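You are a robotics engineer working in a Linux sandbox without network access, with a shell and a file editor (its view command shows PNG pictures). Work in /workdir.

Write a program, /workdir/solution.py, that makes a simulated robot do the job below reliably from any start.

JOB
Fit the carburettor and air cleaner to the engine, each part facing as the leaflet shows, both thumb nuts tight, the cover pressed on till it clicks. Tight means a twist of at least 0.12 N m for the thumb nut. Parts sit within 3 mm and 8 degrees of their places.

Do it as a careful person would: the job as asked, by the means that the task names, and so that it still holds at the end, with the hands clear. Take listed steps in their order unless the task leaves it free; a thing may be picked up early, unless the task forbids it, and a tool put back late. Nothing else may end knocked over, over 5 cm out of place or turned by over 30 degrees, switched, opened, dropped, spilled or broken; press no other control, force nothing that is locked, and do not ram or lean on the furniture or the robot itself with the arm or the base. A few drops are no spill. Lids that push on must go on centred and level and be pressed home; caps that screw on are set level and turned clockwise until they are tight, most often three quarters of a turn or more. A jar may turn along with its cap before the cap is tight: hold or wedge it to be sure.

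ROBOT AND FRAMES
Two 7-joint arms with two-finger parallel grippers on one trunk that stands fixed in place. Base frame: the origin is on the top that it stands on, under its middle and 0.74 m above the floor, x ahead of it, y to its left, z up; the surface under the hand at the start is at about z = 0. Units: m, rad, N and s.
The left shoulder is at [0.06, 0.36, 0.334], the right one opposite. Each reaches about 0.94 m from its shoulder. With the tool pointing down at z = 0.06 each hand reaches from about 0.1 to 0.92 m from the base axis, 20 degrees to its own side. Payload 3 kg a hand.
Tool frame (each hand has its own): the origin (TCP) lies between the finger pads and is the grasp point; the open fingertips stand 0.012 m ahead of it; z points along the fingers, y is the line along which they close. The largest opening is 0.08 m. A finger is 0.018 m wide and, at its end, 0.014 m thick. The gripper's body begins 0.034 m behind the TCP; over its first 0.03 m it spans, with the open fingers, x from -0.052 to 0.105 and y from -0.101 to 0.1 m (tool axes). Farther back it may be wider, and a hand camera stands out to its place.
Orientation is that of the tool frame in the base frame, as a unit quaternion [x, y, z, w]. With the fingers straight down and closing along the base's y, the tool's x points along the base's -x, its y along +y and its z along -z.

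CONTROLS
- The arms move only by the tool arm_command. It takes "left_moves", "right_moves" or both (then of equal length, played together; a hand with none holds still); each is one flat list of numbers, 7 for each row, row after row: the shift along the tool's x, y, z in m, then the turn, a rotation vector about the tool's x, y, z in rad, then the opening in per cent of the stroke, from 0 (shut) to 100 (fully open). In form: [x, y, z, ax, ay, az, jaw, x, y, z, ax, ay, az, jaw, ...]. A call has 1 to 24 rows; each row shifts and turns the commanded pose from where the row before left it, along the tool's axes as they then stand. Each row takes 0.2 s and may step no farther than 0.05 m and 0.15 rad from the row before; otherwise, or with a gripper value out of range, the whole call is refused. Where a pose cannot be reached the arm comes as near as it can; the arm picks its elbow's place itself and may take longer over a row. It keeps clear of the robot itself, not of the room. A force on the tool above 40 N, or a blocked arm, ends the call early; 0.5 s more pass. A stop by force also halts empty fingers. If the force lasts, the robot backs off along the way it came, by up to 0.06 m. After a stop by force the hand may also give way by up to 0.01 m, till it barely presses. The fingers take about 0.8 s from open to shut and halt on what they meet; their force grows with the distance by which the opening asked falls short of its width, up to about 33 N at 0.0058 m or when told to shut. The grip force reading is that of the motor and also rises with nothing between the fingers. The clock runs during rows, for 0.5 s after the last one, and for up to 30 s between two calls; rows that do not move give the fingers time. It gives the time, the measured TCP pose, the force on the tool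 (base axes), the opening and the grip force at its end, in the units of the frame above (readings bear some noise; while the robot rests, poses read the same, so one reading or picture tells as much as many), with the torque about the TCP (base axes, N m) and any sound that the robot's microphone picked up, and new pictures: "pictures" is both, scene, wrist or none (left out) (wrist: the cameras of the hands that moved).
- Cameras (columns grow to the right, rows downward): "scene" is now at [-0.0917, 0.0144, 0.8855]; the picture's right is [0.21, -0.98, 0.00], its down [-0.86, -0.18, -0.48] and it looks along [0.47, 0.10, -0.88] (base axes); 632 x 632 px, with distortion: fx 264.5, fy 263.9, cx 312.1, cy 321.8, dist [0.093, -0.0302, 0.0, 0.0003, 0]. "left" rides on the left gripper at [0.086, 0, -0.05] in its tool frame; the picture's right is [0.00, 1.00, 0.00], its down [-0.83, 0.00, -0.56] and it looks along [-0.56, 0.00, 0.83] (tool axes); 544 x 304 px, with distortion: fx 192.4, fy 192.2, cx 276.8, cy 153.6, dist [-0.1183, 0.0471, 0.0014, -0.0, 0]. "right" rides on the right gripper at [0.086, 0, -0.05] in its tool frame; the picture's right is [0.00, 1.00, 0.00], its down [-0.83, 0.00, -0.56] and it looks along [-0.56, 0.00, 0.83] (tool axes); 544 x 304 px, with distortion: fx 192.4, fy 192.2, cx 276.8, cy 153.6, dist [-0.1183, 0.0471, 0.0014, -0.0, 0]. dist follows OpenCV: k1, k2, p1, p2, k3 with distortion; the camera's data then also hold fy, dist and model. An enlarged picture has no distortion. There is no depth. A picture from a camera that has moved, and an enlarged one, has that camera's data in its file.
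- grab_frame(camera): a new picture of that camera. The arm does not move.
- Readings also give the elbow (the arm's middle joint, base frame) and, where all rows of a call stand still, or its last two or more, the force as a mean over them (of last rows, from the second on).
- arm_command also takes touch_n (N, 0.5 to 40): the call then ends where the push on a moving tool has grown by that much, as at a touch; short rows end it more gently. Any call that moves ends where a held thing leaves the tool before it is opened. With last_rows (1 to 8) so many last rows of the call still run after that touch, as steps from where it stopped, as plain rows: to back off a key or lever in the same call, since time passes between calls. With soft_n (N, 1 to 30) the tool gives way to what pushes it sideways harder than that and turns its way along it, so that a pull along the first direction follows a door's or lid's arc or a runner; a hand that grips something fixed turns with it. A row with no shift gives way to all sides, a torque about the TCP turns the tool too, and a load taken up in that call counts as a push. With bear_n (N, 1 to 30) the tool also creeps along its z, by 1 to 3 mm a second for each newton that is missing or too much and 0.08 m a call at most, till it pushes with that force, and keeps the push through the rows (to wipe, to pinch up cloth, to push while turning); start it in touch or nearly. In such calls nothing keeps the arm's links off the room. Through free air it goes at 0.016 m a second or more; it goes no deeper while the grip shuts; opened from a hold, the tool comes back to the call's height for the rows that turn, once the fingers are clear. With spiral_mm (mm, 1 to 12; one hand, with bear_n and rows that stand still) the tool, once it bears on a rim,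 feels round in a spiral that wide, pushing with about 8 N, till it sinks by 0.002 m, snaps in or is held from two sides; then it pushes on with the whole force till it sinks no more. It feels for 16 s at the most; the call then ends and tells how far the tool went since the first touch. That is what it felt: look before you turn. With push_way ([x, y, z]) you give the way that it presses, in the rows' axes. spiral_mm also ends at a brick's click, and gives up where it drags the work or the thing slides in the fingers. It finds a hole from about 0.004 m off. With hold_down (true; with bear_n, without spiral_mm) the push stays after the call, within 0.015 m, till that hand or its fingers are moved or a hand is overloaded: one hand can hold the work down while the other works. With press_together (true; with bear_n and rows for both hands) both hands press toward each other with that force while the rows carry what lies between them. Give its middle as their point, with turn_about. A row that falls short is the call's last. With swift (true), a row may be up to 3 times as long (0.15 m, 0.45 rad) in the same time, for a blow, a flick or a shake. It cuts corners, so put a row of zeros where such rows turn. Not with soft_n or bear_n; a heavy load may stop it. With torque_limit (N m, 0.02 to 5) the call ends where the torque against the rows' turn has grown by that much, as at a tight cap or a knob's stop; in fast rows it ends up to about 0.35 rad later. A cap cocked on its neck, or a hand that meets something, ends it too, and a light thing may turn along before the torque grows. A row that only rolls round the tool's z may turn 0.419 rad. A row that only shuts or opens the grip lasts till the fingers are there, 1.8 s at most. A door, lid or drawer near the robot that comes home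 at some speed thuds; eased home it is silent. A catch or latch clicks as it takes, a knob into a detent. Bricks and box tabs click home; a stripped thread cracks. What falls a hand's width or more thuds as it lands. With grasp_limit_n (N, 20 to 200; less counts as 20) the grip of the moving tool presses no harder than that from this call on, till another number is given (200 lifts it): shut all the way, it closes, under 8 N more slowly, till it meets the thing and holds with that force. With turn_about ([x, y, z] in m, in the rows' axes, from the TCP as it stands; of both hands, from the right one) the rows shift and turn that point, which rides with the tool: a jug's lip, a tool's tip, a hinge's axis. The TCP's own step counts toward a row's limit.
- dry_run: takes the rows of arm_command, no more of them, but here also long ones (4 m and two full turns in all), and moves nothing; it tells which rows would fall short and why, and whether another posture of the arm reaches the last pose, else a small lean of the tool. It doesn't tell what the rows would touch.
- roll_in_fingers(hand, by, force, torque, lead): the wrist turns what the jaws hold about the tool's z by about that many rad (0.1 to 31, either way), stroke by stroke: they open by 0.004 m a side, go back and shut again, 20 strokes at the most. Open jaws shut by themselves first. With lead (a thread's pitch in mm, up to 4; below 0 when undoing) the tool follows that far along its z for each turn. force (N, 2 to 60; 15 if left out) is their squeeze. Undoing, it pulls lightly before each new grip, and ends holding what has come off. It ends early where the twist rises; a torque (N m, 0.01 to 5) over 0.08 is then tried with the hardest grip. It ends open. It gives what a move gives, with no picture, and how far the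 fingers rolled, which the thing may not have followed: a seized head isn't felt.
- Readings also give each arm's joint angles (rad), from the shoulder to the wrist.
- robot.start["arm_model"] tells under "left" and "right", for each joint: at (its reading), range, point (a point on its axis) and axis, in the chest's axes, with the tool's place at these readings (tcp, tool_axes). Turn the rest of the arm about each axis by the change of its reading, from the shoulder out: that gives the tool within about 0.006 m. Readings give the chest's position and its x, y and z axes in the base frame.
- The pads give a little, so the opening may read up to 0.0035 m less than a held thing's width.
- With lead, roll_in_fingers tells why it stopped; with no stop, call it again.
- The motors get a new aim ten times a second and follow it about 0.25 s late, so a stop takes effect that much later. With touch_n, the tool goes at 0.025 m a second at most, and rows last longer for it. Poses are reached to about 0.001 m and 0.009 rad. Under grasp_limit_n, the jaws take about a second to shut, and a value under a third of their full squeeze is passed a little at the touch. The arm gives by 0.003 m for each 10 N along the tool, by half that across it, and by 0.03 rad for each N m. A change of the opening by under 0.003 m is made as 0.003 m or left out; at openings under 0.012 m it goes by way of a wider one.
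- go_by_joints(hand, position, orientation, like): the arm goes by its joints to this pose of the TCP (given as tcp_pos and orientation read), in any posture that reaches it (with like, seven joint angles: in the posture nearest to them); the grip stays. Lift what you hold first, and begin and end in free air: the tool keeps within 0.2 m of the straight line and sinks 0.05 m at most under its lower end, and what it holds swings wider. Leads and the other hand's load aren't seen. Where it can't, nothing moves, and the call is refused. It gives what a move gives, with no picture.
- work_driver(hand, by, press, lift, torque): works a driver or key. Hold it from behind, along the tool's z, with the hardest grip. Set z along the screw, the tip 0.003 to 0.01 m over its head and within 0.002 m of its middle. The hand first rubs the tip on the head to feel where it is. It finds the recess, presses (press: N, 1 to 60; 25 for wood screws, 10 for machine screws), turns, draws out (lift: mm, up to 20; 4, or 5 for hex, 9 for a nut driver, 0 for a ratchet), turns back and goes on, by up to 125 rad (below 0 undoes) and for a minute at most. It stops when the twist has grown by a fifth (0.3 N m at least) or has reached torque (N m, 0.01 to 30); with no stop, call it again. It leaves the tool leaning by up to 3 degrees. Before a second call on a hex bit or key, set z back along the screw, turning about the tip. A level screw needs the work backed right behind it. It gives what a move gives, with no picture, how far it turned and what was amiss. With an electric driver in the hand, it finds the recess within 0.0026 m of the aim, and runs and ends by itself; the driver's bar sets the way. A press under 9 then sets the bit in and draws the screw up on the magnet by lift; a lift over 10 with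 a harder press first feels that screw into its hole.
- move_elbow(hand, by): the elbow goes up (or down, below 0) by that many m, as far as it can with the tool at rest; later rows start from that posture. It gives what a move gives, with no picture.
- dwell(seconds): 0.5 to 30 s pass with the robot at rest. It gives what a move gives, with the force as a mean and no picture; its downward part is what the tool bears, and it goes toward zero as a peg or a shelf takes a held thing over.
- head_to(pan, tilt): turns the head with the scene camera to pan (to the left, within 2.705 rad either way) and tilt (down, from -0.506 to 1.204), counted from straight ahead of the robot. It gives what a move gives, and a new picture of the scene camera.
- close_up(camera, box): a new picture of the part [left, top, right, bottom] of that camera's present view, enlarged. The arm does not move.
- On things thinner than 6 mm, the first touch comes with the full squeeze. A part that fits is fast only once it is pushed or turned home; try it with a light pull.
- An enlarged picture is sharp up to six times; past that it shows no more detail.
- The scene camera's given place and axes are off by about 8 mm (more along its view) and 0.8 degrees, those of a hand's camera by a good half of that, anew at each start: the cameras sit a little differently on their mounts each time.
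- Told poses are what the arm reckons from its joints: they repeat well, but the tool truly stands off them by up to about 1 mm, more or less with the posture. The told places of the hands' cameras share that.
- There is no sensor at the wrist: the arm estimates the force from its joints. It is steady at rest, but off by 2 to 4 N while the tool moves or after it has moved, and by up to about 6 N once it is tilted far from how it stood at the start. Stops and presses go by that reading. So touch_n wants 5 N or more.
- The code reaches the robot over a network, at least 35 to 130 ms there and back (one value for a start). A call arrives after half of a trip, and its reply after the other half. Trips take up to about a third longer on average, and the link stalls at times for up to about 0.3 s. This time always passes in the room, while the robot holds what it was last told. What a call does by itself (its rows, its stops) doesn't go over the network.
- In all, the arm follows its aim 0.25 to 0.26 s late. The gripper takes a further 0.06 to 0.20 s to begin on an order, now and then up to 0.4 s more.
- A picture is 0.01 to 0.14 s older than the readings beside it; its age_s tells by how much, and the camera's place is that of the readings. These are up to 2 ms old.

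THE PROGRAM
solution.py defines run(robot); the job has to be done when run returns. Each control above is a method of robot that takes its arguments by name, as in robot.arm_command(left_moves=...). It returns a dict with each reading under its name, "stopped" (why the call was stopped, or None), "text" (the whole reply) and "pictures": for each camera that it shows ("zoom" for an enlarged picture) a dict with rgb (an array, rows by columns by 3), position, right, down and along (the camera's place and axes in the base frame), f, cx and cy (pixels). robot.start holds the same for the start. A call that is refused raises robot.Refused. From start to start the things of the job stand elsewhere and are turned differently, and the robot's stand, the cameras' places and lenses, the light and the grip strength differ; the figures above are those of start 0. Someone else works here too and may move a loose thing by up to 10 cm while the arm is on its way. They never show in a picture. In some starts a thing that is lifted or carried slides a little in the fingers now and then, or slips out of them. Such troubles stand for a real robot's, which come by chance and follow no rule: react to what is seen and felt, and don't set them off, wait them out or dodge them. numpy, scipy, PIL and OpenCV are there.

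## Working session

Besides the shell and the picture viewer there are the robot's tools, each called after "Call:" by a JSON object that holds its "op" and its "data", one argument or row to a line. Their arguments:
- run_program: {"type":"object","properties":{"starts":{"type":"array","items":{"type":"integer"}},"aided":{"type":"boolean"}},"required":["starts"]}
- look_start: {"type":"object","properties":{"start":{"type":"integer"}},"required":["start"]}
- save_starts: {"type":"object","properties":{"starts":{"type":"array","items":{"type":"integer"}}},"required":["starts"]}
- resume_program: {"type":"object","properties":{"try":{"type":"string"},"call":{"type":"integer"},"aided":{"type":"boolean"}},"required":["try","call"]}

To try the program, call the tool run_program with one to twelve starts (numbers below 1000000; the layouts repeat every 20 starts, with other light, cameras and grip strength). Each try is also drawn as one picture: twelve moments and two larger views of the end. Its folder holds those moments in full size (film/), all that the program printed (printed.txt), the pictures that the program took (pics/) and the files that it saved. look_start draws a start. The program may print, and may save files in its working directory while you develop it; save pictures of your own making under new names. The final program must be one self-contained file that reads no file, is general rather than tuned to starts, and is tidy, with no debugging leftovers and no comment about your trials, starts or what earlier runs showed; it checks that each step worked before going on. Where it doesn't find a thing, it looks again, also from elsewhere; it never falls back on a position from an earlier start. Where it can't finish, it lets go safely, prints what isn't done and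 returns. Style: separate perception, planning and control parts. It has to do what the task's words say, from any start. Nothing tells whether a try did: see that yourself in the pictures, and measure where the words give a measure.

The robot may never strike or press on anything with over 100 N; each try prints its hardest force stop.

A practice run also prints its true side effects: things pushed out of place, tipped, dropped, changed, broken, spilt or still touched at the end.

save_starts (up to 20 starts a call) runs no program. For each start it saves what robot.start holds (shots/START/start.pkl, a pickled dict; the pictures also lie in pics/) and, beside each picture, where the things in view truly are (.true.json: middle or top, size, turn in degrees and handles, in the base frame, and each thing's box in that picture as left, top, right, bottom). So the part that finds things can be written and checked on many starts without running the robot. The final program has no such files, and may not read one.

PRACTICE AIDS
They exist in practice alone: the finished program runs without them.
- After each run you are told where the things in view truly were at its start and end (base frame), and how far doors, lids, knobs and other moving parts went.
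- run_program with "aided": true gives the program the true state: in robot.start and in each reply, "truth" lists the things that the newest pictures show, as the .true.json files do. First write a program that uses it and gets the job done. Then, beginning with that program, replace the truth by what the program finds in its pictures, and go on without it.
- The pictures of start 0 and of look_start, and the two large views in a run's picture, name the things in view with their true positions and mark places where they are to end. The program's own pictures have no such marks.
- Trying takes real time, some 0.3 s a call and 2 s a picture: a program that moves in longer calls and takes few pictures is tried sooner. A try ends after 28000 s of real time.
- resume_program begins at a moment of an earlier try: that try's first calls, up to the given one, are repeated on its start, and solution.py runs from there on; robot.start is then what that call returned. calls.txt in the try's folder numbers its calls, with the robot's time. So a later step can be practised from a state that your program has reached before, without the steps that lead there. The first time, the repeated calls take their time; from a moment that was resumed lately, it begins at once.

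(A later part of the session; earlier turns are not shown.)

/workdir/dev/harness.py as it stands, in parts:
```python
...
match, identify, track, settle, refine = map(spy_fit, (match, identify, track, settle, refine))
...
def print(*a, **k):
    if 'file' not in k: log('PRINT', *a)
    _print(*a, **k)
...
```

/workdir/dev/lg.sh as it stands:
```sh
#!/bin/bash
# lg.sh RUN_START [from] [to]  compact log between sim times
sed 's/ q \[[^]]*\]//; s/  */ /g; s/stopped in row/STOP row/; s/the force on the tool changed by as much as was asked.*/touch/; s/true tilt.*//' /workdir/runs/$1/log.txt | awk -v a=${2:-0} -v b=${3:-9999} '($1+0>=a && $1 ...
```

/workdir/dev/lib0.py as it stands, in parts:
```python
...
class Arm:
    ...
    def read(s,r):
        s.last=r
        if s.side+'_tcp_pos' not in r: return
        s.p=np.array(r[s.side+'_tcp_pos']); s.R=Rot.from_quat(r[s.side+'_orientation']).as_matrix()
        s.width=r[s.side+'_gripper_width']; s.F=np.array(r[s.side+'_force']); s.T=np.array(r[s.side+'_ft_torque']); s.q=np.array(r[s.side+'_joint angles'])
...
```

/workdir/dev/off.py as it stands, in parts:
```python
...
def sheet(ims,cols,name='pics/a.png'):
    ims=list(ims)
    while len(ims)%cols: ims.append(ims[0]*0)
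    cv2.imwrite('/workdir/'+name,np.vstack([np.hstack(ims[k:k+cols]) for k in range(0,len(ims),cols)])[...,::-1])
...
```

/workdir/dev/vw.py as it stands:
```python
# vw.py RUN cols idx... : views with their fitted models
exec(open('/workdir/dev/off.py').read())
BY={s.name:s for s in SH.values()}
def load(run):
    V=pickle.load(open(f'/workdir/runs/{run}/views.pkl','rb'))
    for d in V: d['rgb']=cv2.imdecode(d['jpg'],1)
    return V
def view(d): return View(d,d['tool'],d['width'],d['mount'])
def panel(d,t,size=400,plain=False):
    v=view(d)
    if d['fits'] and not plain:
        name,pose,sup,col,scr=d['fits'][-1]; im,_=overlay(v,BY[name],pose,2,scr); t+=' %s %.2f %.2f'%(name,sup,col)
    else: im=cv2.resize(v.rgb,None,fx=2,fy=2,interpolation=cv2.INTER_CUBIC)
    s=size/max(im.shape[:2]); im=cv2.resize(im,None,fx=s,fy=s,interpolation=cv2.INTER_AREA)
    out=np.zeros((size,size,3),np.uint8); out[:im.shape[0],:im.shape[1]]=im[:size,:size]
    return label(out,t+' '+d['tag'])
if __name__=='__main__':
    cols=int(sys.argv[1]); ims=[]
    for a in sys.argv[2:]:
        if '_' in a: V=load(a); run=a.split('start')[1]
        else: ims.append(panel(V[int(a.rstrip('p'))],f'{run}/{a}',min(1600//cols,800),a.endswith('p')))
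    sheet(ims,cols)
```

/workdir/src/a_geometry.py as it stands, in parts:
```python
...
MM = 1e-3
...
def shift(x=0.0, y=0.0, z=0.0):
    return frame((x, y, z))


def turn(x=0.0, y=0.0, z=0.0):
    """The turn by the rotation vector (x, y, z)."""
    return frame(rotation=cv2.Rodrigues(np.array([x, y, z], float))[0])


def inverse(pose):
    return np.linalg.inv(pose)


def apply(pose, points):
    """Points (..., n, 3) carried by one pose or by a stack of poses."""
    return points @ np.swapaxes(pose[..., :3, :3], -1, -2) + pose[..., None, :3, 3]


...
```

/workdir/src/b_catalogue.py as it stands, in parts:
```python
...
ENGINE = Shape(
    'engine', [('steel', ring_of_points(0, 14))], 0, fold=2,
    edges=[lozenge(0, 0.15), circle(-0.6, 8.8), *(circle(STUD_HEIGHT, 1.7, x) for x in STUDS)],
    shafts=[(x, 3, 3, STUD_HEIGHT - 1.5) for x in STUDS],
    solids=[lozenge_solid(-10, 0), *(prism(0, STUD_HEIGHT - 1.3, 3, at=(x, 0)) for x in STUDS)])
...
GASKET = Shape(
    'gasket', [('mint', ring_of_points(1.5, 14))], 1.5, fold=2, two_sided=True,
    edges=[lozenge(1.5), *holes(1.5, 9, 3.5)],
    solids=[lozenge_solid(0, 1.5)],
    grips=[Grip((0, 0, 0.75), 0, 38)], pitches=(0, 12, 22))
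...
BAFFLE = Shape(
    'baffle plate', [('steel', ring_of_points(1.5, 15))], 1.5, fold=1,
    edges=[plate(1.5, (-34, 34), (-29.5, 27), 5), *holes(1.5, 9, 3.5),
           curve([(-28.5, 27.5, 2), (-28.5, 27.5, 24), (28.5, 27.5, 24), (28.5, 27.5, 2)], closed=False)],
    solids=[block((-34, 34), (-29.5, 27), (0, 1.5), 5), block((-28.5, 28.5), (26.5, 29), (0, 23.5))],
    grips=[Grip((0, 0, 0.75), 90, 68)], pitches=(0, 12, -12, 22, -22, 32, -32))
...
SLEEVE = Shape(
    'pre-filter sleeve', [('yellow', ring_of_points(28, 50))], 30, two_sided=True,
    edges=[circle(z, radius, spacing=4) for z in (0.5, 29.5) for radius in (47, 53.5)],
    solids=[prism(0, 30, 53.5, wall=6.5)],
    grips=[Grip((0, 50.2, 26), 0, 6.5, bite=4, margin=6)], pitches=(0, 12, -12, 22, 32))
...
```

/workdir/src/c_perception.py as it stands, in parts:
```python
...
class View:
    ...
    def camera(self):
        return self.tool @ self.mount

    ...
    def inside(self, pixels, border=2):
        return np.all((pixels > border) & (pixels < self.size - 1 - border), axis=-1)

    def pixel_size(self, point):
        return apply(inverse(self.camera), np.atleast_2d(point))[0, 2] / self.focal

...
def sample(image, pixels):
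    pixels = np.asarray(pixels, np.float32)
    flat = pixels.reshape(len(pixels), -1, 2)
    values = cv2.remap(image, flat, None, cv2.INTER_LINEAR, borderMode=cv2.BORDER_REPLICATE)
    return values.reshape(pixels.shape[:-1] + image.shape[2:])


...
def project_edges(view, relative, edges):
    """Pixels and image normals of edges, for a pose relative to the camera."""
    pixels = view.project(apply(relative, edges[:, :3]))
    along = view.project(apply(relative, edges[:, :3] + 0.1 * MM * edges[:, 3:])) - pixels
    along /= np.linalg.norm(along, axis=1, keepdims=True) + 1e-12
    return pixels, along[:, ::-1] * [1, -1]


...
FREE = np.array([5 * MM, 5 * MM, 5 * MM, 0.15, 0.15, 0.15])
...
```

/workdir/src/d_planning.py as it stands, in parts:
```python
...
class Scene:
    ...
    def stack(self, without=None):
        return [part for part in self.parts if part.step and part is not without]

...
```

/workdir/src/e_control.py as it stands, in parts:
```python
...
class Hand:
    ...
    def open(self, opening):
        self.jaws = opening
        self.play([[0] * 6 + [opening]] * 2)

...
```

```bash
cd /workdir
cat > dev/t5.py <<'E'
import sys; sys.argv=sys.argv[:1]
exec(open('/workdir/dev/vw.py').read().split("if __name__")[0])
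D=[]
for run,y0 in (('016_start6',.05),('016_start19',-.15)):
    V=load(run); mounts={}
    for d in V: mounts[d['side']]=d['mount']
    for k,d in enumerate(V):
        d['mount']=mounts[d['side']]
        for name,pose,sup,col,scr in d['fits'][-1:]:
            if sup<.85: continue
            sh=BY[name]; true=None
            if sh is ENGINE: true=shift(.375,y0,.098)@turn(z=-np.pi/2)
            if sh is GASKET and pose[2,3]<.03: true=shift(.29 if pose[0,3]<.33 else .37,y0+.175,.019)@turn(z=-np.pi/2)
            if sh is BAFFLE and pose[2,3]<.03: true=shift(.300,y0+.365,.019)@turn(z=-np.pi/2)
            if sh is SLEEVE: true=shift(.288,y0-.19,.01)
            if true is not None: D.append((run[9:],k,d,sh,true,scr))
for run,k,d,sh,true,scr in D:
    out=''
    for g in (0,1,2.2):
        v=view(d)
        if g: v.tone=cv2.GaussianBlur((v.rgb.astype(np.float32)/140)**g/g,(0,0),.9)
        s=refine(sh,[v],true,FREE,scr); s=refine(sh,[v],s.pose,FREE,scr)
        c=apply(true,sh.edges[:,:3]).mean(0); e=apply(s.pose,sh.edges[:,:3]).mean(0)-c; los=c-v.camera[:3,3]; dist=np.linalg.norm(los); los/=dist
        out+=' | %5.2f %4.2f s%.2f'%(e@los*1000,np.linalg.norm(e-los*(e@los))*1000,s.support)
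    print(run,k,d['tag'][:7],sh.name[:7],'d%3.0f px%.2f'%(dist*1000,v.pixel_size(c)*1000),out)
E
python3 dev/t5.py
```

```text
6 1 find_en engine d331 px0.64  |  0.15 0.30 s0.97 |  0.77 0.29 s0.99 |  1.63 0.30 s1.00
6 3 calibra engine d363 px0.39  |  0.90 0.11 s0.99 |  1.57 0.12 s0.86 |  2.49 0.11 s0.81
6 4 calibra engine d232 px0.43  |  0.07 0.26 s0.98 |  0.14 0.24 s0.98 |  0.50 0.21 s0.94
6 5 calibra engine d240 px0.47  |  0.42 0.27 s0.93 |  0.77 0.25 s0.92 |  1.16 0.23 s0.90
6 6 calibra engine d230 px0.43  | -0.14 0.13 s0.96 | -0.14 0.13 s0.96 | -0.18 0.13 s0.92
6 7 calibra engine d261 px0.51  |  0.73 0.21 s0.97 |  1.03 0.20 s0.95 |  1.39 0.18 s0.91
6 11 seek pre-fil d480 px0.59  |  2.26 0.70 s0.97 |  2.73 0.68 s0.95 |  2.87 0.67 s0.92
6 18 calibra engine d359 px0.36  | -0.08 0.11 s1.00 |  0.47 0.12 s0.97 |  1.73 0.12 s0.82
6 19 calibra engine d226 px0.47  | -0.58 0.33 s0.94 | -0.08 0.33 s0.92 |  0.68 0.33 s0.89
6 20 calibra engine d236 px0.45  | -0.69 0.40 s0.95 | -0.36 0.44 s0.95 |  0.41 0.46 s0.90
6 21 calibra engine d226 px0.48  | -0.43 0.39 s0.93 |  0.11 0.40 s0.91 |  0.78 0.42 s0.92
6 22 calibra engine d256 px0.42  |  0.01 0.33 s0.95 |  0.30 0.36 s0.95 |  0.63 0.39 s0.91
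6 32 seek gasket d481 px0.42  |  4.16 1.58 s1.00 |  4.77 1.61 s1.00 |  5.59 1.62 s0.99
6 34 seek gasket d481 px0.42  |  4.32 1.59 s1.00 |  4.52 1.60 s1.00 |  5.44 1.62 s0.99
6 35 seek gasket d486 px0.42  |  3.91 1.65 s1.00 |  3.78 1.67 s1.00 |  4.61 1.73 s0.98
6 45 seek baffle  d478 px0.48  | -0.14 0.85 s1.00 | -0.03 0.84 s1.00 |  1.19 0.83 s1.00
6 50 pick gasket d165 px0.27  |  0.62 0.23 s1.00 |  0.95 0.34 s1.00 |  0.98 0.43 s0.98
6 51 pick gasket d122 px0.25  |  0.45 0.34 s0.96 |  1.41 0.48 s0.99 |  1.11 0.60 s0.93
6 53 sight_g engine d198 px0.34  |  0.10 0.34 s0.97 |  0.33 0.34 s0.95 |  0.73 0.33 s0.91
6 59 sight_g engine d195 px0.34  |  0.79 0.40 s0.91 |  1.00 0.43 s0.90 |  1.25 0.51 s0.86
6 62 pick baffle  d160 px0.31  |  0.28 0.42 s0.94 |  0.42 0.40 s0.95 |  0.58 0.42 s0.92
6 63 pick baffle  d120 px0.33  | -0.03 0.23 s0.90 |  0.10 0.18 s0.83 |  0.41 0.13 s0.77
6 65 sight_g engine d203 px0.18  | -0.65 1.01 s0.94 | -0.61 0.60 s0.94 | -0.57 0.06 s0.94
6 68 pick gasket d159 px0.27  | -0.10 0.27 s1.00 | -0.05 0.25 s1.00 |  0.34 0.16 s1.00
6 69 pick gasket d120 px0.25  |  0.10 0.13 s0.99 |  0.17 0.14 s1.00 |  0.18 0.15 s0.99
6 71 sight_g engine d194 px0.34  |  6.16 3.42 s0.97 |  5.27 2.91 s0.94 |  4.58 2.51 s0.92
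6 74 sight_g engine d194 px0.34  |  2.15 1.02 s0.94 |  4.92 2.49 s0.99 |  2.30 1.10 s0.85
6 77 sight_g engine d194 px0.34  |  5.88 3.69 s0.96 |  4.33 2.77 s0.96 |  2.63 1.81 s0.89
19 1 find_en engine d329 px0.63  | -2.10 0.35 s0.95 | -0.67 0.37 s0.98 |  1.53 0.36 s1.00
19 3 calibra engine d362 px0.34  | -0.37 0.04 s0.99 |  0.46 0.04 s0.87 |  2.15 0.02 s0.81
19 4 calibra engine d228 px0.45  |  0.12 0.20 s0.92 |  0.40 0.19 s0.92 |  1.13 0.22 s0.88
19 5 calibra engine d239 px0.43  |  0.52 0.28 s0.95 |  0.81 0.29 s0.91 |  1.29 0.32 s0.86
19 6 calibra engine d230 px0.46  | -0.30 0.20 s0.90 | -0.05 0.21 s0.89 |  0.42 0.22 s0.84
19 7 calibra engine d259 px0.48  | -0.24 0.14 s0.91 |  0.32 0.12 s0.89 |  1.30 0.15 s0.87
19 11 seek pre-fil d479 px0.59  |  3.31 0.73 s0.96 |  3.63 0.71 s0.96 |  3.72 0.68 s0.88
19 21 calibra engine d228 px0.47  | -0.00 0.27 s0.91 |  0.23 0.26 s0.92 |  0.49 0.23 s0.90
19 22 calibra engine d239 px0.47  |  0.11 0.42 s0.94 |  0.51 0.41 s0.93 |  1.01 0.40 s0.89
19 23 calibra engine d229 px0.46  |  0.53 0.42 s0.93 |  0.77 0.44 s0.93 |  1.03 0.46 s0.91
19 24 calibra engine d259 px0.46  |  0.41 0.44 s0.95 |  0.52 0.45 s0.95 |  0.83 0.46 s0.89
19 25 calibra engine d281 px0.46  |  0.30 0.45 s0.94 |  0.90 0.44 s0.90 |  1.51 0.44 s0.84
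19 33 seek gasket d484 px0.42  |  4.41 0.62 s1.00 |  4.21 0.61 s1.00 |  4.28 0.61 s1.00
19 35 seek gasket d484 px0.42  |  4.39 0.64 s1.00 |  4.52 0.64 s1.00 |  4.19 0.61 s1.00
19 36 seek gasket d489 px0.43  |  3.52 0.69 s1.00 |  3.80 0.71 s1.00 |  4.34 0.74 s0.99
```

```bash
cd /workdir && cat > dev/carve.py <<'E'
# carve(views, pose, rs, zs): edge strength of circles (r,z) about the pose's axis
def carve(views,poses,rs,zs,x0=0):
    a=np.linspace(0,2*np.pi,90,endpoint=False); out=np.zeros((len(zs),len(rs)))
    for v,pose in zip(views,poses):
        rel=inverse(v.camera)@pose
        for i,z in enumerate(zs):
            P=np.stack([np.outer(rs,np.cos(a))+x0,np.outer(rs,np.sin(a)),np.full((len(rs),len(a)),z)],-1)*MM
            T=np.broadcast_to(np.c_[-np.sin(a),np.cos(a),0*a],P.shape)
            px,n=project_edges(v,rel,np.concatenate([P,T],-1).reshape(-1,6))
            g=np.linalg.norm(sample(v.tone,(px+.75*n).reshape(len(rs),-1,2))-sample(v.tone,(px-.75*n).reshape(len(rs),-1,2)),axis=-1)/1.5
            out[i]+=(g/(g+.05)*v.inside(px).reshape(g.shape)).mean(1)
    return out/len(views)
def carve_pic(m,rs,zs,k=4):
    im=cv2.applyColorMap(np.uint8(255*np.clip((m-m.min())/np.ptp(m),0,1)),cv2.COLORMAP_INFERNO)[::-1,:,::-1]
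    im=cv2.resize(im,None,fx=k,fy=k,interpolation=cv2.INTER_CUBIC).copy()
    pk=(m==cv2.dilate(m,np.ones((9,7))))&(m>np.percentile(m,90)); res=[]
    for i,j in sorted(zip(*np.nonzero(pk)),key=lambda p:-m[p])[:14]:
        res.append('r%.1f z%.1f %.2f'%(rs[j],zs[i],m[i,j])); cv2.putText(im,'%.1f,%.1f'%(rs[j],zs[i]),(j*k-30,(len(zs)-i)*k-8),0,.4,(0,255,255),1)
    print(res); return im
E
cat > dev/t6.py <<'E'
import sys; sys.argv=sys.argv[:1]
exec(open('/workdir/dev/vw.py').read().split("if __name__")[0]); exec(open('/workdir/dev/carve.py').read())
V=load('016_start6'); vs=[view(V[k]) for k in(47,48,49)]
rs=np.arange(2,66,.2); zs=np.arange(-3,18,.2)
a=carve_pic(carve(vs,[shift(.437,-.145,.01)]*3,rs,zs),rs,zs,5)
b=np.hstack([cv2.resize(v.rgb,(533,300)) for v in vs]); b=np.uint8(255*(b/255)**.6); b=np.pad(b,[(0,0),(0,a.shape[1]-b.shape[1]),(0,0)])
sheet([np.vstack([a,b])],1)
E
python3 dev/t6.py
```

```text
['r8.2 z1.8 0.85', 'r9.0 z3.0 0.83', 'r33.2 z7.0 0.83', 'r9.8 z4.0 0.83', 'r56.2 z14.0 0.82', 'r34.2 z6.0 0.80', 'r57.2 z13.0 0.80', 'r35.4 z5.2 0.80', 'r55.0 z12.2 0.79', 'r33.6 z2.6 0.79', 'r32.6 z3.8 0.77', 'r2.8 z10.2 0.75', 'r60.4 z-0.6 0.67', 'r59.6 z-2.4 0.67']
```

View /workdir/pics/a.png

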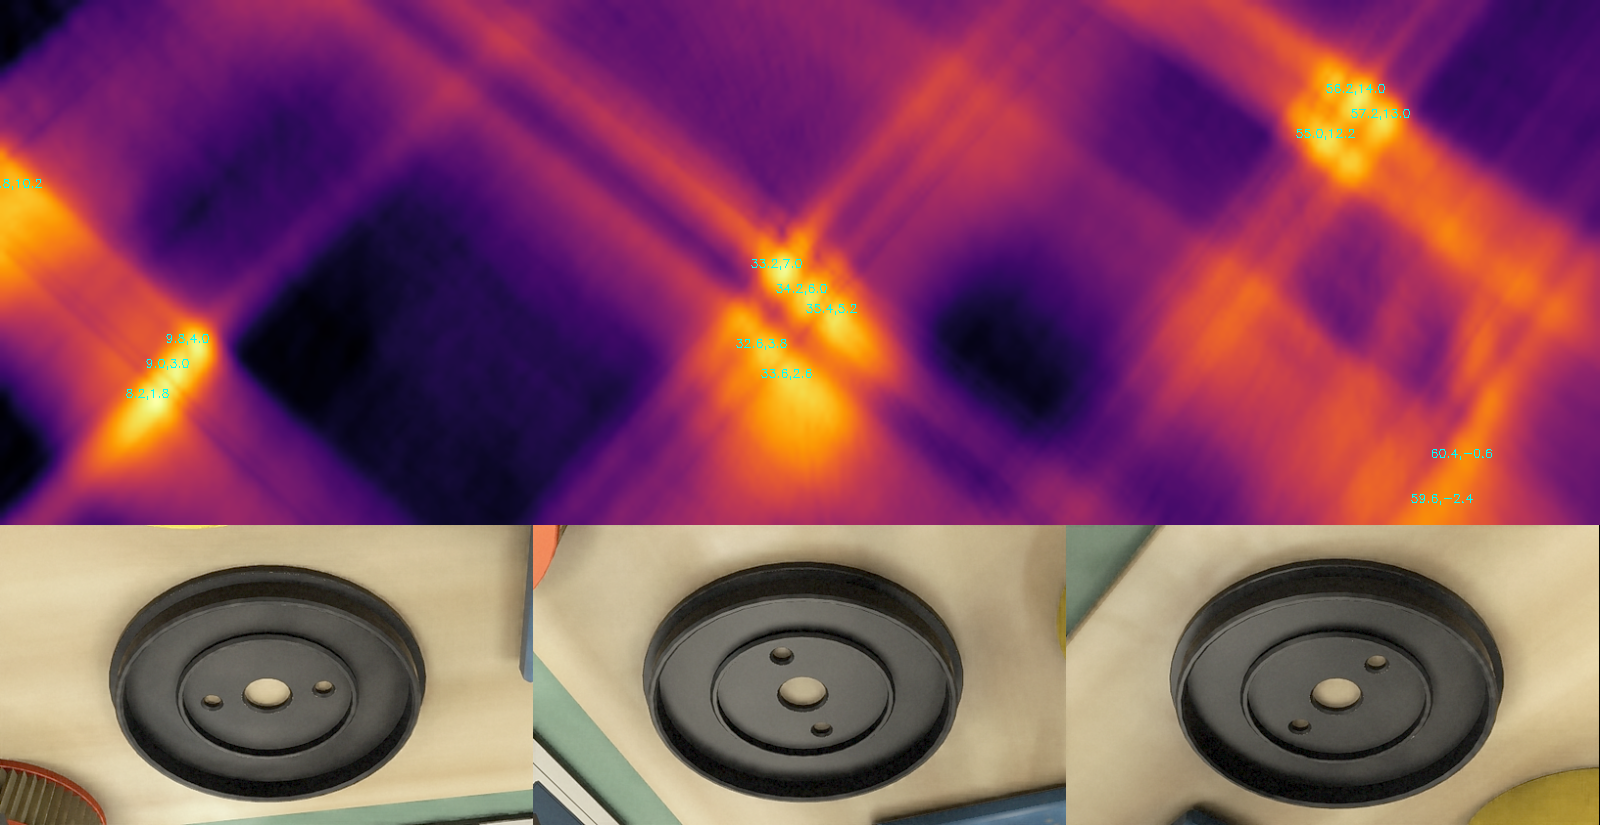

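```bash
cd /workdir && wc -l src/*.py dev/*.py && cat src/a_geometry.py src/b_catalogue.py
```

```text
   148 src/a_geometry.py
   237 src/b_catalogue.py
   300 src/c_perception.py
   302 src/d_planning.py
   135 src/e_control.py
   308 src/f_job.py
    19 dev/carve.py
    40 dev/e1.py
    47 dev/e2.py
    20 dev/e3.py
    29 dev/e4.py
    88 dev/harness.py
    45 dev/kin0.py
    41 dev/kin1.py
    17 dev/layouts.py
    62 dev/lib0.py
    26 dev/m1.py
    25 dev/m2.py
    37 dev/m3.py
    21 dev/m4.py
    14 dev/m5.py
    82 dev/meas.py
    20 dev/off.py
     9 dev/sh.py
    24 dev/t1.py
    18 dev/t2.py
    27 dev/t3.py
    26 dev/t4.py
    25 dev/t5.py
     7 dev/t6.py
    22 dev/vw.py
    15 dev/x1.py
  2236 total
"""Fit a carburettor and an air cleaner to a small engine.

The sections are: geometry, the catalogue of the kit, perception, planning,
control, and the job that ties them together. Poses are 4 x 4 matrices in
metres; the catalogue's dimensions are written in millimetres.
"""
from dataclasses import dataclass, field, replace
from functools import lru_cache

import cv2
import numpy as np
from numpy.lib.stride_tricks import sliding_window_view
from scipy.optimize import least_squares
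from scipy.spatial.transform import Rotation

MM = 1e-3
DEG = np.pi / 180


# =============================================================================
# Geometry
# =============================================================================

def frame(position=(0, 0, 0), rotation=None):
    pose = np.eye(4)
    pose[:3, 3] = position
    if rotation is not None:
        pose[:3, :3] = rotation
    return pose


def shift(x=0.0, y=0.0, z=0.0):
    return frame((x, y, z))


def turn(x=0.0, y=0.0, z=0.0):
    """The turn by the rotation vector (x, y, z)."""
    return frame(rotation=cv2.Rodrigues(np.array([x, y, z], float))[0])


def inverse(pose):
    return np.linalg.inv(pose)


def apply(pose, points):
    """Points (..., n, 3) carried by one pose or by a stack of poses."""
    return points @ np.swapaxes(pose[..., :3, :3], -1, -2) + pose[..., None, :3, 3]


def nudged(pose, step):
    """The pose shifted by step[:3] and turned about its own origin by step[3:]."""
    return frame(pose[:3, 3] + step[:3], turn(*step[3:])[:3, :3] @ pose[:3, :3])


def step_between(start, end):
    """The step that nudges one pose into another."""
    twist = Rotation.from_matrix(end[:3, :3] @ start[:3, :3].T).as_rotvec()
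    return np.r_[end[:3, 3] - start[:3, 3], twist]


def between(start, end, share):
    return nudged(start, share * step_between(start, end))


def is_near(first, second, distance, angle):
    step = step_between(first, second)
    return np.linalg.norm(step[:3]) < distance and np.linalg.norm(step[3:]) < angle


def tilt(pose):
    return np.arccos(np.clip(pose[..., 2, 2], -1, 1))


def heading(pose):
    return np.arctan2(pose[1, 0], pose[0, 0])


def levelled(pose, height):
    return shift(pose[0, 3], pose[1, 3], height) @ turn(z=heading(pose))


def pointing_down(yaw=0.0, pitch=0.0):
    """A tool with its fingers down and its camera toward -x, then pitched and yawed."""
    return turn(z=yaw) @ turn(y=np.pi + pitch)


def prism(low, high, radius, half=(0, 0), at=(0, 0), taper=0.0, wall=1e3):
    """An upright solid: a rectangle grown by a radius, which may taper along x or be hollow."""
    return [*(np.array([low, high, radius, *half, *at, wall]) * MM), taper]


def block(xs, ys, zs, radius=1.0):
    half = (np.ptp(xs) / 2 - radius, np.ptp(ys) / 2 - radius)
    return prism(*zs, radius, half, (np.mean(xs), np.mean(ys)))


def clearance(solids, points):
    """Signed distance of each point from the nearest of the solids."""
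    nearest = np.full(points.shape[:-1], np.inf)
    for low, high, radius, half_x, half_y, at_x, at_y, wall, taper in solids:
        x, y = np.abs(points[..., 0] - at_x), np.abs(points[..., 1] - at_y)
        core = np.clip(x - y * taper / np.sqrt(1 - taper ** 2), 0, half_x)
        across = np.hypot(x - core, np.maximum(y - half_y, 0)) - radius + taper * core
        across = np.maximum(across, -across - wall)
        along = np.maximum(low - points[..., 2], points[..., 2] - high)
        outside = np.hypot(np.maximum(across, 0), np.maximum(along, 0))
        nearest = np.minimum(nearest, outside + np.minimum(np.maximum(across, along), 0))
    return nearest


def box_surface(xs, ys, zs, spacing):
    """Points all over the faces of a box."""
    ticks = [np.linspace(*ends, int(np.ceil(np.ptp(ends) / spacing)) + 1) for ends in (xs, ys, zs)]
    grid = np.stack(np.meshgrid(*ticks, indexing='ij'), -1)
    on_face = np.ones(grid.shape[:3], bool)
    on_face[1:-1, 1:-1, 1:-1] = False
    return grid[on_face] * MM


def curve(corners, spacing=2.0, closed=True):
    """Evenly spaced points along a polygon, as rows of position and tangent."""
    corners = np.array(corners, float)
    if closed:
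        corners = np.vstack([corners, corners[:1]])
    run = np.r_[0, np.cumsum(np.linalg.norm(np.diff(corners, axis=0), axis=1))]
    count = max(int(run[-1] / spacing), 16 if closed else 4)
    marks = (np.arange(count) + 0.5) * run[-1] / count
    behind, here, ahead = (np.column_stack([np.interp(marks + lead, run, c) for c in corners.T])
                           for lead in (-0.2, 0, 0.2))
    tangent = ahead - behind
    return np.c_[here * MM, tangent / np.linalg.norm(tangent, axis=1, keepdims=True)]


def outline(z, discs, spacing=2.0):
    """The curve round a set of discs (x, y, radius) at one height."""
    angle = np.linspace(0, 2 * np.pi, 120, endpoint=False)
    normal = np.c_[np.cos(angle), np.sin(angle)]
    discs = np.array(discs, float)
    outermost = discs[np.argmax(normal @ discs[:, :2].T + discs[:, 2], axis=1)]
    return curve(np.c_[outermost[:, :2] + outermost[:, 2:] * normal, np.full(120, z)], spacing)


def circle(z, radius, x=0.0, spacing=2.0):
    return outline(z, [(x, 0, radius)], spacing)


def line(start, end):
    return curve([start, end], closed=False)


# =============================================================================
# Catalogue: the kit, the leaflet's steps, the bench and the hand
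# =============================================================================

STUD_X = 22.0               # the studs stand this far either side of the bore
STUD_HEIGHT = 71.5          # above the flange
FLANGE_Z = 0.098            # height of the engine's flange, m
BOARD_Z = 0.010             # height of the kit board's top, m
THREAD_PITCH = 1.0 * MM


@dataclass(frozen=True)
class Grip:
    """Where the pads meet a part, in the part's frame."""
    point: tuple            # midway between the pads, mm
    angle: float            # of the closing line from the part's y axis, degrees
    width: float            # mm
    bite: float = 5.0       # how far the fingertips go past the point, mm
    margin: float = 8.0     # gap on each side while the fingers come down, mm
    cost: float = 0.0

    @property
    def opening(self):
        return min((self.width + 2 * self.margin) * MM, STROKE)

    @property
    def release(self):
        return (self.width + 2 * min(self.margin, 4)) * MM


@dataclass(eq=False)
class Shape:
    """A part in its own frame: origin under its middle, z up, x along the studs."""
    name: str
    colours: list           # colours of the palette, each with points whose image shows it
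    height: float
    edges: list             # crisp curves
    solids: list
    shafts: list = field(default_factory=list)      # upright cylinders: x, radius, low, high
    fold: int = 0           # symmetry about z; 0 for a round part
    grips: list = field(default_factory=list)
    pitches: tuple = (0, 12, -12, 22, 32, 42)       # of the hand about the closing line, degrees
    rests: tuple = ()       # the other ways up in which it can lie
    two_sided: bool = False
    squeeze: float = 20.0   # limit of the grip force, N

    def __post_init__(self):
        self.edges = np.vstack(self.edges)
        self.height *= MM
        self.middle = np.array([0, 0, self.height / 2])
        self.radius = np.hypot(*self.edges[:, :2].T).max()


def twins(shape, count=8, flipped=False):
    """The motions that leave the shape as it is; flipped includes turning it over."""
    count = shape.fold or count
    turns = [turn(z=2 * np.pi * k / count) for k in range(count)]
    if flipped and shape.two_sided:
        turns += [shift(z=shape.height) @ UPSIDE_DOWN @ twin for twin in turns]
    return turns


def nearest_twin(shape, pose, wanted):
    """Of the poses that look the same, the one that is turned most like the wanted one."""
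    return max((pose @ twin for twin in twins(shape, 180, flipped=True)),
               key=lambda twin: np.sum(twin[:3, :3] * wanted[:3, :3]))


def lozenge(z, inset=0.0):
    return outline(z, [(0, 0, 19 - inset), (STUD_X, 0, 9 - inset), (-STUD_X, 0, 9 - inset)])


def lozenge_solid(low, high):
    return prism(low, high, 19, (STUD_X, 0), taper=10 / STUD_X)


def plate(z, xs, ys, radius):
    return outline(z, [(x - np.sign(x) * radius, y - np.sign(y) * radius, radius)
                       for x in xs for y in ys])


def holes(z, bore, stud):
    return [circle(z, bore), circle(z, stud, STUD_X), circle(z, stud, -STUD_X)]


def ring_of_points(z, radius, x=0.0, y=0.0):
    return circle(z, radius, spacing=1e3)[:, :3] + np.array([x, y, 0]) * MM


ON_SIDE, UPSIDE_DOWN = turn(x=np.pi / 2), turn(x=np.pi)
STUDS = (STUD_X, -STUD_X)

# The engine's frame lies on its flange: x toward the spark plug, y away from the crankshaft.
ENGINE = Shape(
    'engine', [('steel', ring_of_points(0, 14))], 0, fold=2,
    edges=[lozenge(0, 0.15), circle(-0.6, 8.8), *(circle(STUD_HEIGHT, 1.7, x) for x in STUDS)],
    shafts=[(x, 3, 3, STUD_HEIGHT - 1.5) for x in STUDS],
    solids=[lozenge_solid(-10, 0), *(prism(0, STUD_HEIGHT - 1.3, 3, at=(x, 0)) for x in STUDS)])
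ENGINE_BODY = [
    *(prism(0, STUD_HEIGHT, 3, at=(x, 0)) for x in STUDS), lozenge_solid(-10, 0),
    block((-40, 60), (-35, 35), (-88, -10)),        # cylinder
    block((-108, -35), (-42, 42), (-88, -6)),       # crankcase
    block((-80, -60), (-65, 0), (-55, -31)),        # crankshaft
    block((60, 103), (-10, 10), (-55, -30)),        # spark plug
    block((-95, 90), (-65, 65), (-88, -78))]        # stand
BARE_STAND = np.vstack([ring_of_points(-78, 3, 76, y) for y in (-28, 28)])
BENCH = [
    block((-900, 900), (-400, 500), (-200, -98)),   # table
    block((-410, 410), (-150, 150), (-200, -88)),   # kit board
    *(block((-300, 300), (170 + 36 * k, 400), (-200, -48 + 54 * k)) for k in range(5))]  # leaflet

GASKET = Shape(
    'gasket', [('mint', ring_of_points(1.5, 14))], 1.5, fold=2, two_sided=True,
    edges=[lozenge(1.5), *holes(1.5, 9, 3.5)],
    solids=[lozenge_solid(0, 1.5)],
    grips=[Grip((0, 0, 0.75), 0, 38)], pitches=(0, 12, 22))

INSULATOR = Shape(
    'insulator block', [('brown', ring_of_points(8, 14))], 16, fold=2, two_sided=True, squeeze=200,
    edges=[lozenge(15.7), lozenge(0.3), *holes(16, 9.6, 4.1), *holes(0, 9.6, 4.1)],
    solids=[lozenge_solid(0, 16)],
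    grips=[Grip((0, 0, 10), 0, 38), Grip((0, 0, 10), 27, 38, cost=0.1),
           Grip((0, 0, 10), -27, 38, cost=0.1), Grip((0, 0, 10), 90, 62, cost=0.3)],
    pitches=(0, 12, -12, 22, 32, 42, 52))

BAFFLE = Shape(
    'baffle plate', [('steel', ring_of_points(1.5, 15))], 1.5, fold=1,
    edges=[plate(1.5, (-34, 34), (-29.5, 27), 5), *holes(1.5, 9, 3.5),
           curve([(-28.5, 27.5, 2), (-28.5, 27.5, 24), (28.5, 27.5, 24), (28.5, 27.5, 2)], closed=False)],
    solids=[block((-34, 34), (-29.5, 27), (0, 1.5), 5), block((-28.5, 28.5), (26.5, 29), (0, 23.5))],
    grips=[Grip((0, 0, 0.75), 90, 68)], pitches=(0, 12, -12, 22, -22, 32, -32))

CARBURETTOR = Shape(
    'carburettor', [('steel', ring_of_points(34, 13)), ('red', ring_of_points(21, 2, y=-28))], 34,
    fold=1, squeeze=200,
    edges=[plate(34, (-28.9, 28.9), (-15.9, 15.9), 5.4), *holes(34, 9.6, 4.2)],
    solids=[block((-29, 29), (-16, 16), (0, 34), 5.4), block((-19, 19), (-21, 19.5), (4, 30)),
            prism(9, 25, 8, at=(0, -26)), block((-38, 34), (-10, 10), (4, 22))],
    grips=[Grip((0, 0, 29), 90, 58)])

BASE = Shape(
    'filter base', [('black', ring_of_points(4, 45))], 14, fold=2, squeeze=200,
    edges=[*holes(4, 9, 3.5), circle(8, 33, spacing=4), circle(8, 35.5, spacing=4),
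           circle(14, 55, spacing=5), circle(14, 57.6, spacing=5), circle(2, 61, spacing=5)],
    solids=[prism(0, 4, 60.5), prism(0, 8.3, 35.5, wall=2.5), prism(0, 14, 57.6, wall=2.6)],
    grips=[Grip((0, 0, 7), angle, 71, bite=1.8, margin=2) for angle in (90, 45, 0, -45)],
    pitches=(0,))

NUT = Shape(
    'thumb nut', [('brass', ring_of_points(8.5, 5.5))], 17, rests=(ON_SIDE,), two_sided=True,
    squeeze=200,
    edges=[circle(16.7, 7.9, spacing=1.3), circle(17, 4.1), circle(0.3, 7.9, spacing=1.3), circle(0, 4.1)],
    shafts=[(0, 8, 1, 16)], solids=[prism(0, 17, 7.9)],
    grips=[Grip((0, 0, 12), 0, 16, margin=6)], pitches=(0, 12, -12, 22, 32, 42, -50, -60))

ELEMENT = Shape(
    'filter element', [('orange', ring_of_points(32, 41))], 32, two_sided=True,
    edges=[circle(z, radius, spacing=4) for z in (0, 32) for radius in (36, 46)],
    solids=[prism(0, 32, 46, wall=10)],
    grips=[Grip((0, 41, 26), 0, 10, margin=6)], pitches=(0, 12, -12, 22, 32))

SLEEVE = Shape(
    'pre-filter sleeve', [('yellow', ring_of_points(28, 50))], 30, two_sided=True,
    edges=[circle(z, radius, spacing=4) for z in (0.5, 29.5) for radius in (47, 53.5)],
    solids=[prism(0, 30, 53.5, wall=6.5)],
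    grips=[Grip((0, 50.2, 26), 0, 6.5, bite=4, margin=6)], pitches=(0, 12, -12, 22, 32))

COVER = Shape(
    'filter cover', [('purple', ring_of_points(38, 35))], 56, squeeze=200,
    edges=[circle(0, 61, spacing=4), circle(36.5, 61, spacing=4), circle(56, 16.5), circle(42, 17.5)],
    shafts=[(0, 61, 2, 34), (0, 17.5, 43, 55)],
    solids=[prism(0, 36.5, 61), prism(0, 41, 40), prism(0, 54.5, 17.5)],
    grips=[Grip((0, 0, 50), 0, 35)], pitches=(0, 12, 22, 32))


@dataclass(frozen=True)
class Step:
    """A step of the leaflet. Levels are those of a part's underside above the flange."""
    shape: Shape
    level: float            # when it is seated
    guided: float           # from here down it can no longer miss its place
    guide: Shape = ENGINE   # what it is lined up with
    x: float = 0.0

    @property
    def seat(self):
        return shift(self.x * MM, 0, self.level * MM)


LEAFLET = [
    Step(GASKET, 0, 62),
    Step(INSULATOR, 1.5, 58),
    Step(BAFFLE, 17.5, 62),
    Step(GASKET, 19, 62),
    Step(CARBURETTOR, 20.5, 55),
    Step(BASE, 54.5, 63),
    Step(NUT, 58.5, 67.5, x=STUD_X),
    Step(NUT, 58.5, 67.5, x=-STUD_X),
    Step(ELEMENT, 58.5, 61, BASE),
    Step(SLEEVE, 58.5, 80, ELEMENT),
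    Step(COVER, 56.5, 66, BASE),
]

# Typical colours of everything on the bench, as red, green and blue.
PALETTE = {
    'wood': (153, 136, 98), 'mat': (77, 101, 80), 'blue': (50, 64, 82), 'mint': (91, 155, 108),
    'brown': (89, 47, 32), 'steel': (180, 184, 173), 'black': (45, 44, 41), 'brass': (184, 142, 39),
    'orange': (207, 83, 45), 'yellow': (208, 190, 48), 'purple': (104, 66, 86), 'red': (205, 50, 42),
}

# The hand, in its tool frame.
CAMERA_MOUNT = frame((0.0862, 0, -0.0505), (turn(y=-34.16 * DEG) @ turn(z=np.pi / 2))[:3, :3])
FINGERTIP = 0.012
STROKE = 0.08
HAND_BOXES = [                                      # x, y, z and the spacing of points on them
    ((-17, 17), (-48, 48), (-59, -34), 4),          # between the fingers
    ((-19, 19), (48, 102), (-59, -34), 13), ((-19, 19), (-102, -48), (-59, -34), 13),
    ((-22, 22), (-102, 102), (-110, -59), 11),
    ((-52, -30), (-35, 35), (-85, -43), 12),        # connector
    ((22, 75), (-15, 15), (-83, -60), 15),          # camera bracket
    ((75, 108), (-15, 15), (-83, -47), 12),         # camera
    ((-50, 50), (-50, 90), (-230, -110), 25)]       # wrist


def finger_boxes(opening):
    inner = opening / MM / 2
    steps = ((14, (-6, 12)), (20, (-16, -6)), (26, (-34, -16)))
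    return [((-9, 9), (side * inner, side * (inner + thick)), zs)
            for side in (1, -1) for thick, zs in steps]


@lru_cache(maxsize=None)
def hand_points(opening):
    return np.vstack([*(box_surface(*box, 4.5) for box in finger_boxes(opening)),
                      *(box_surface(*box) for box in HAND_BOXES)])
```

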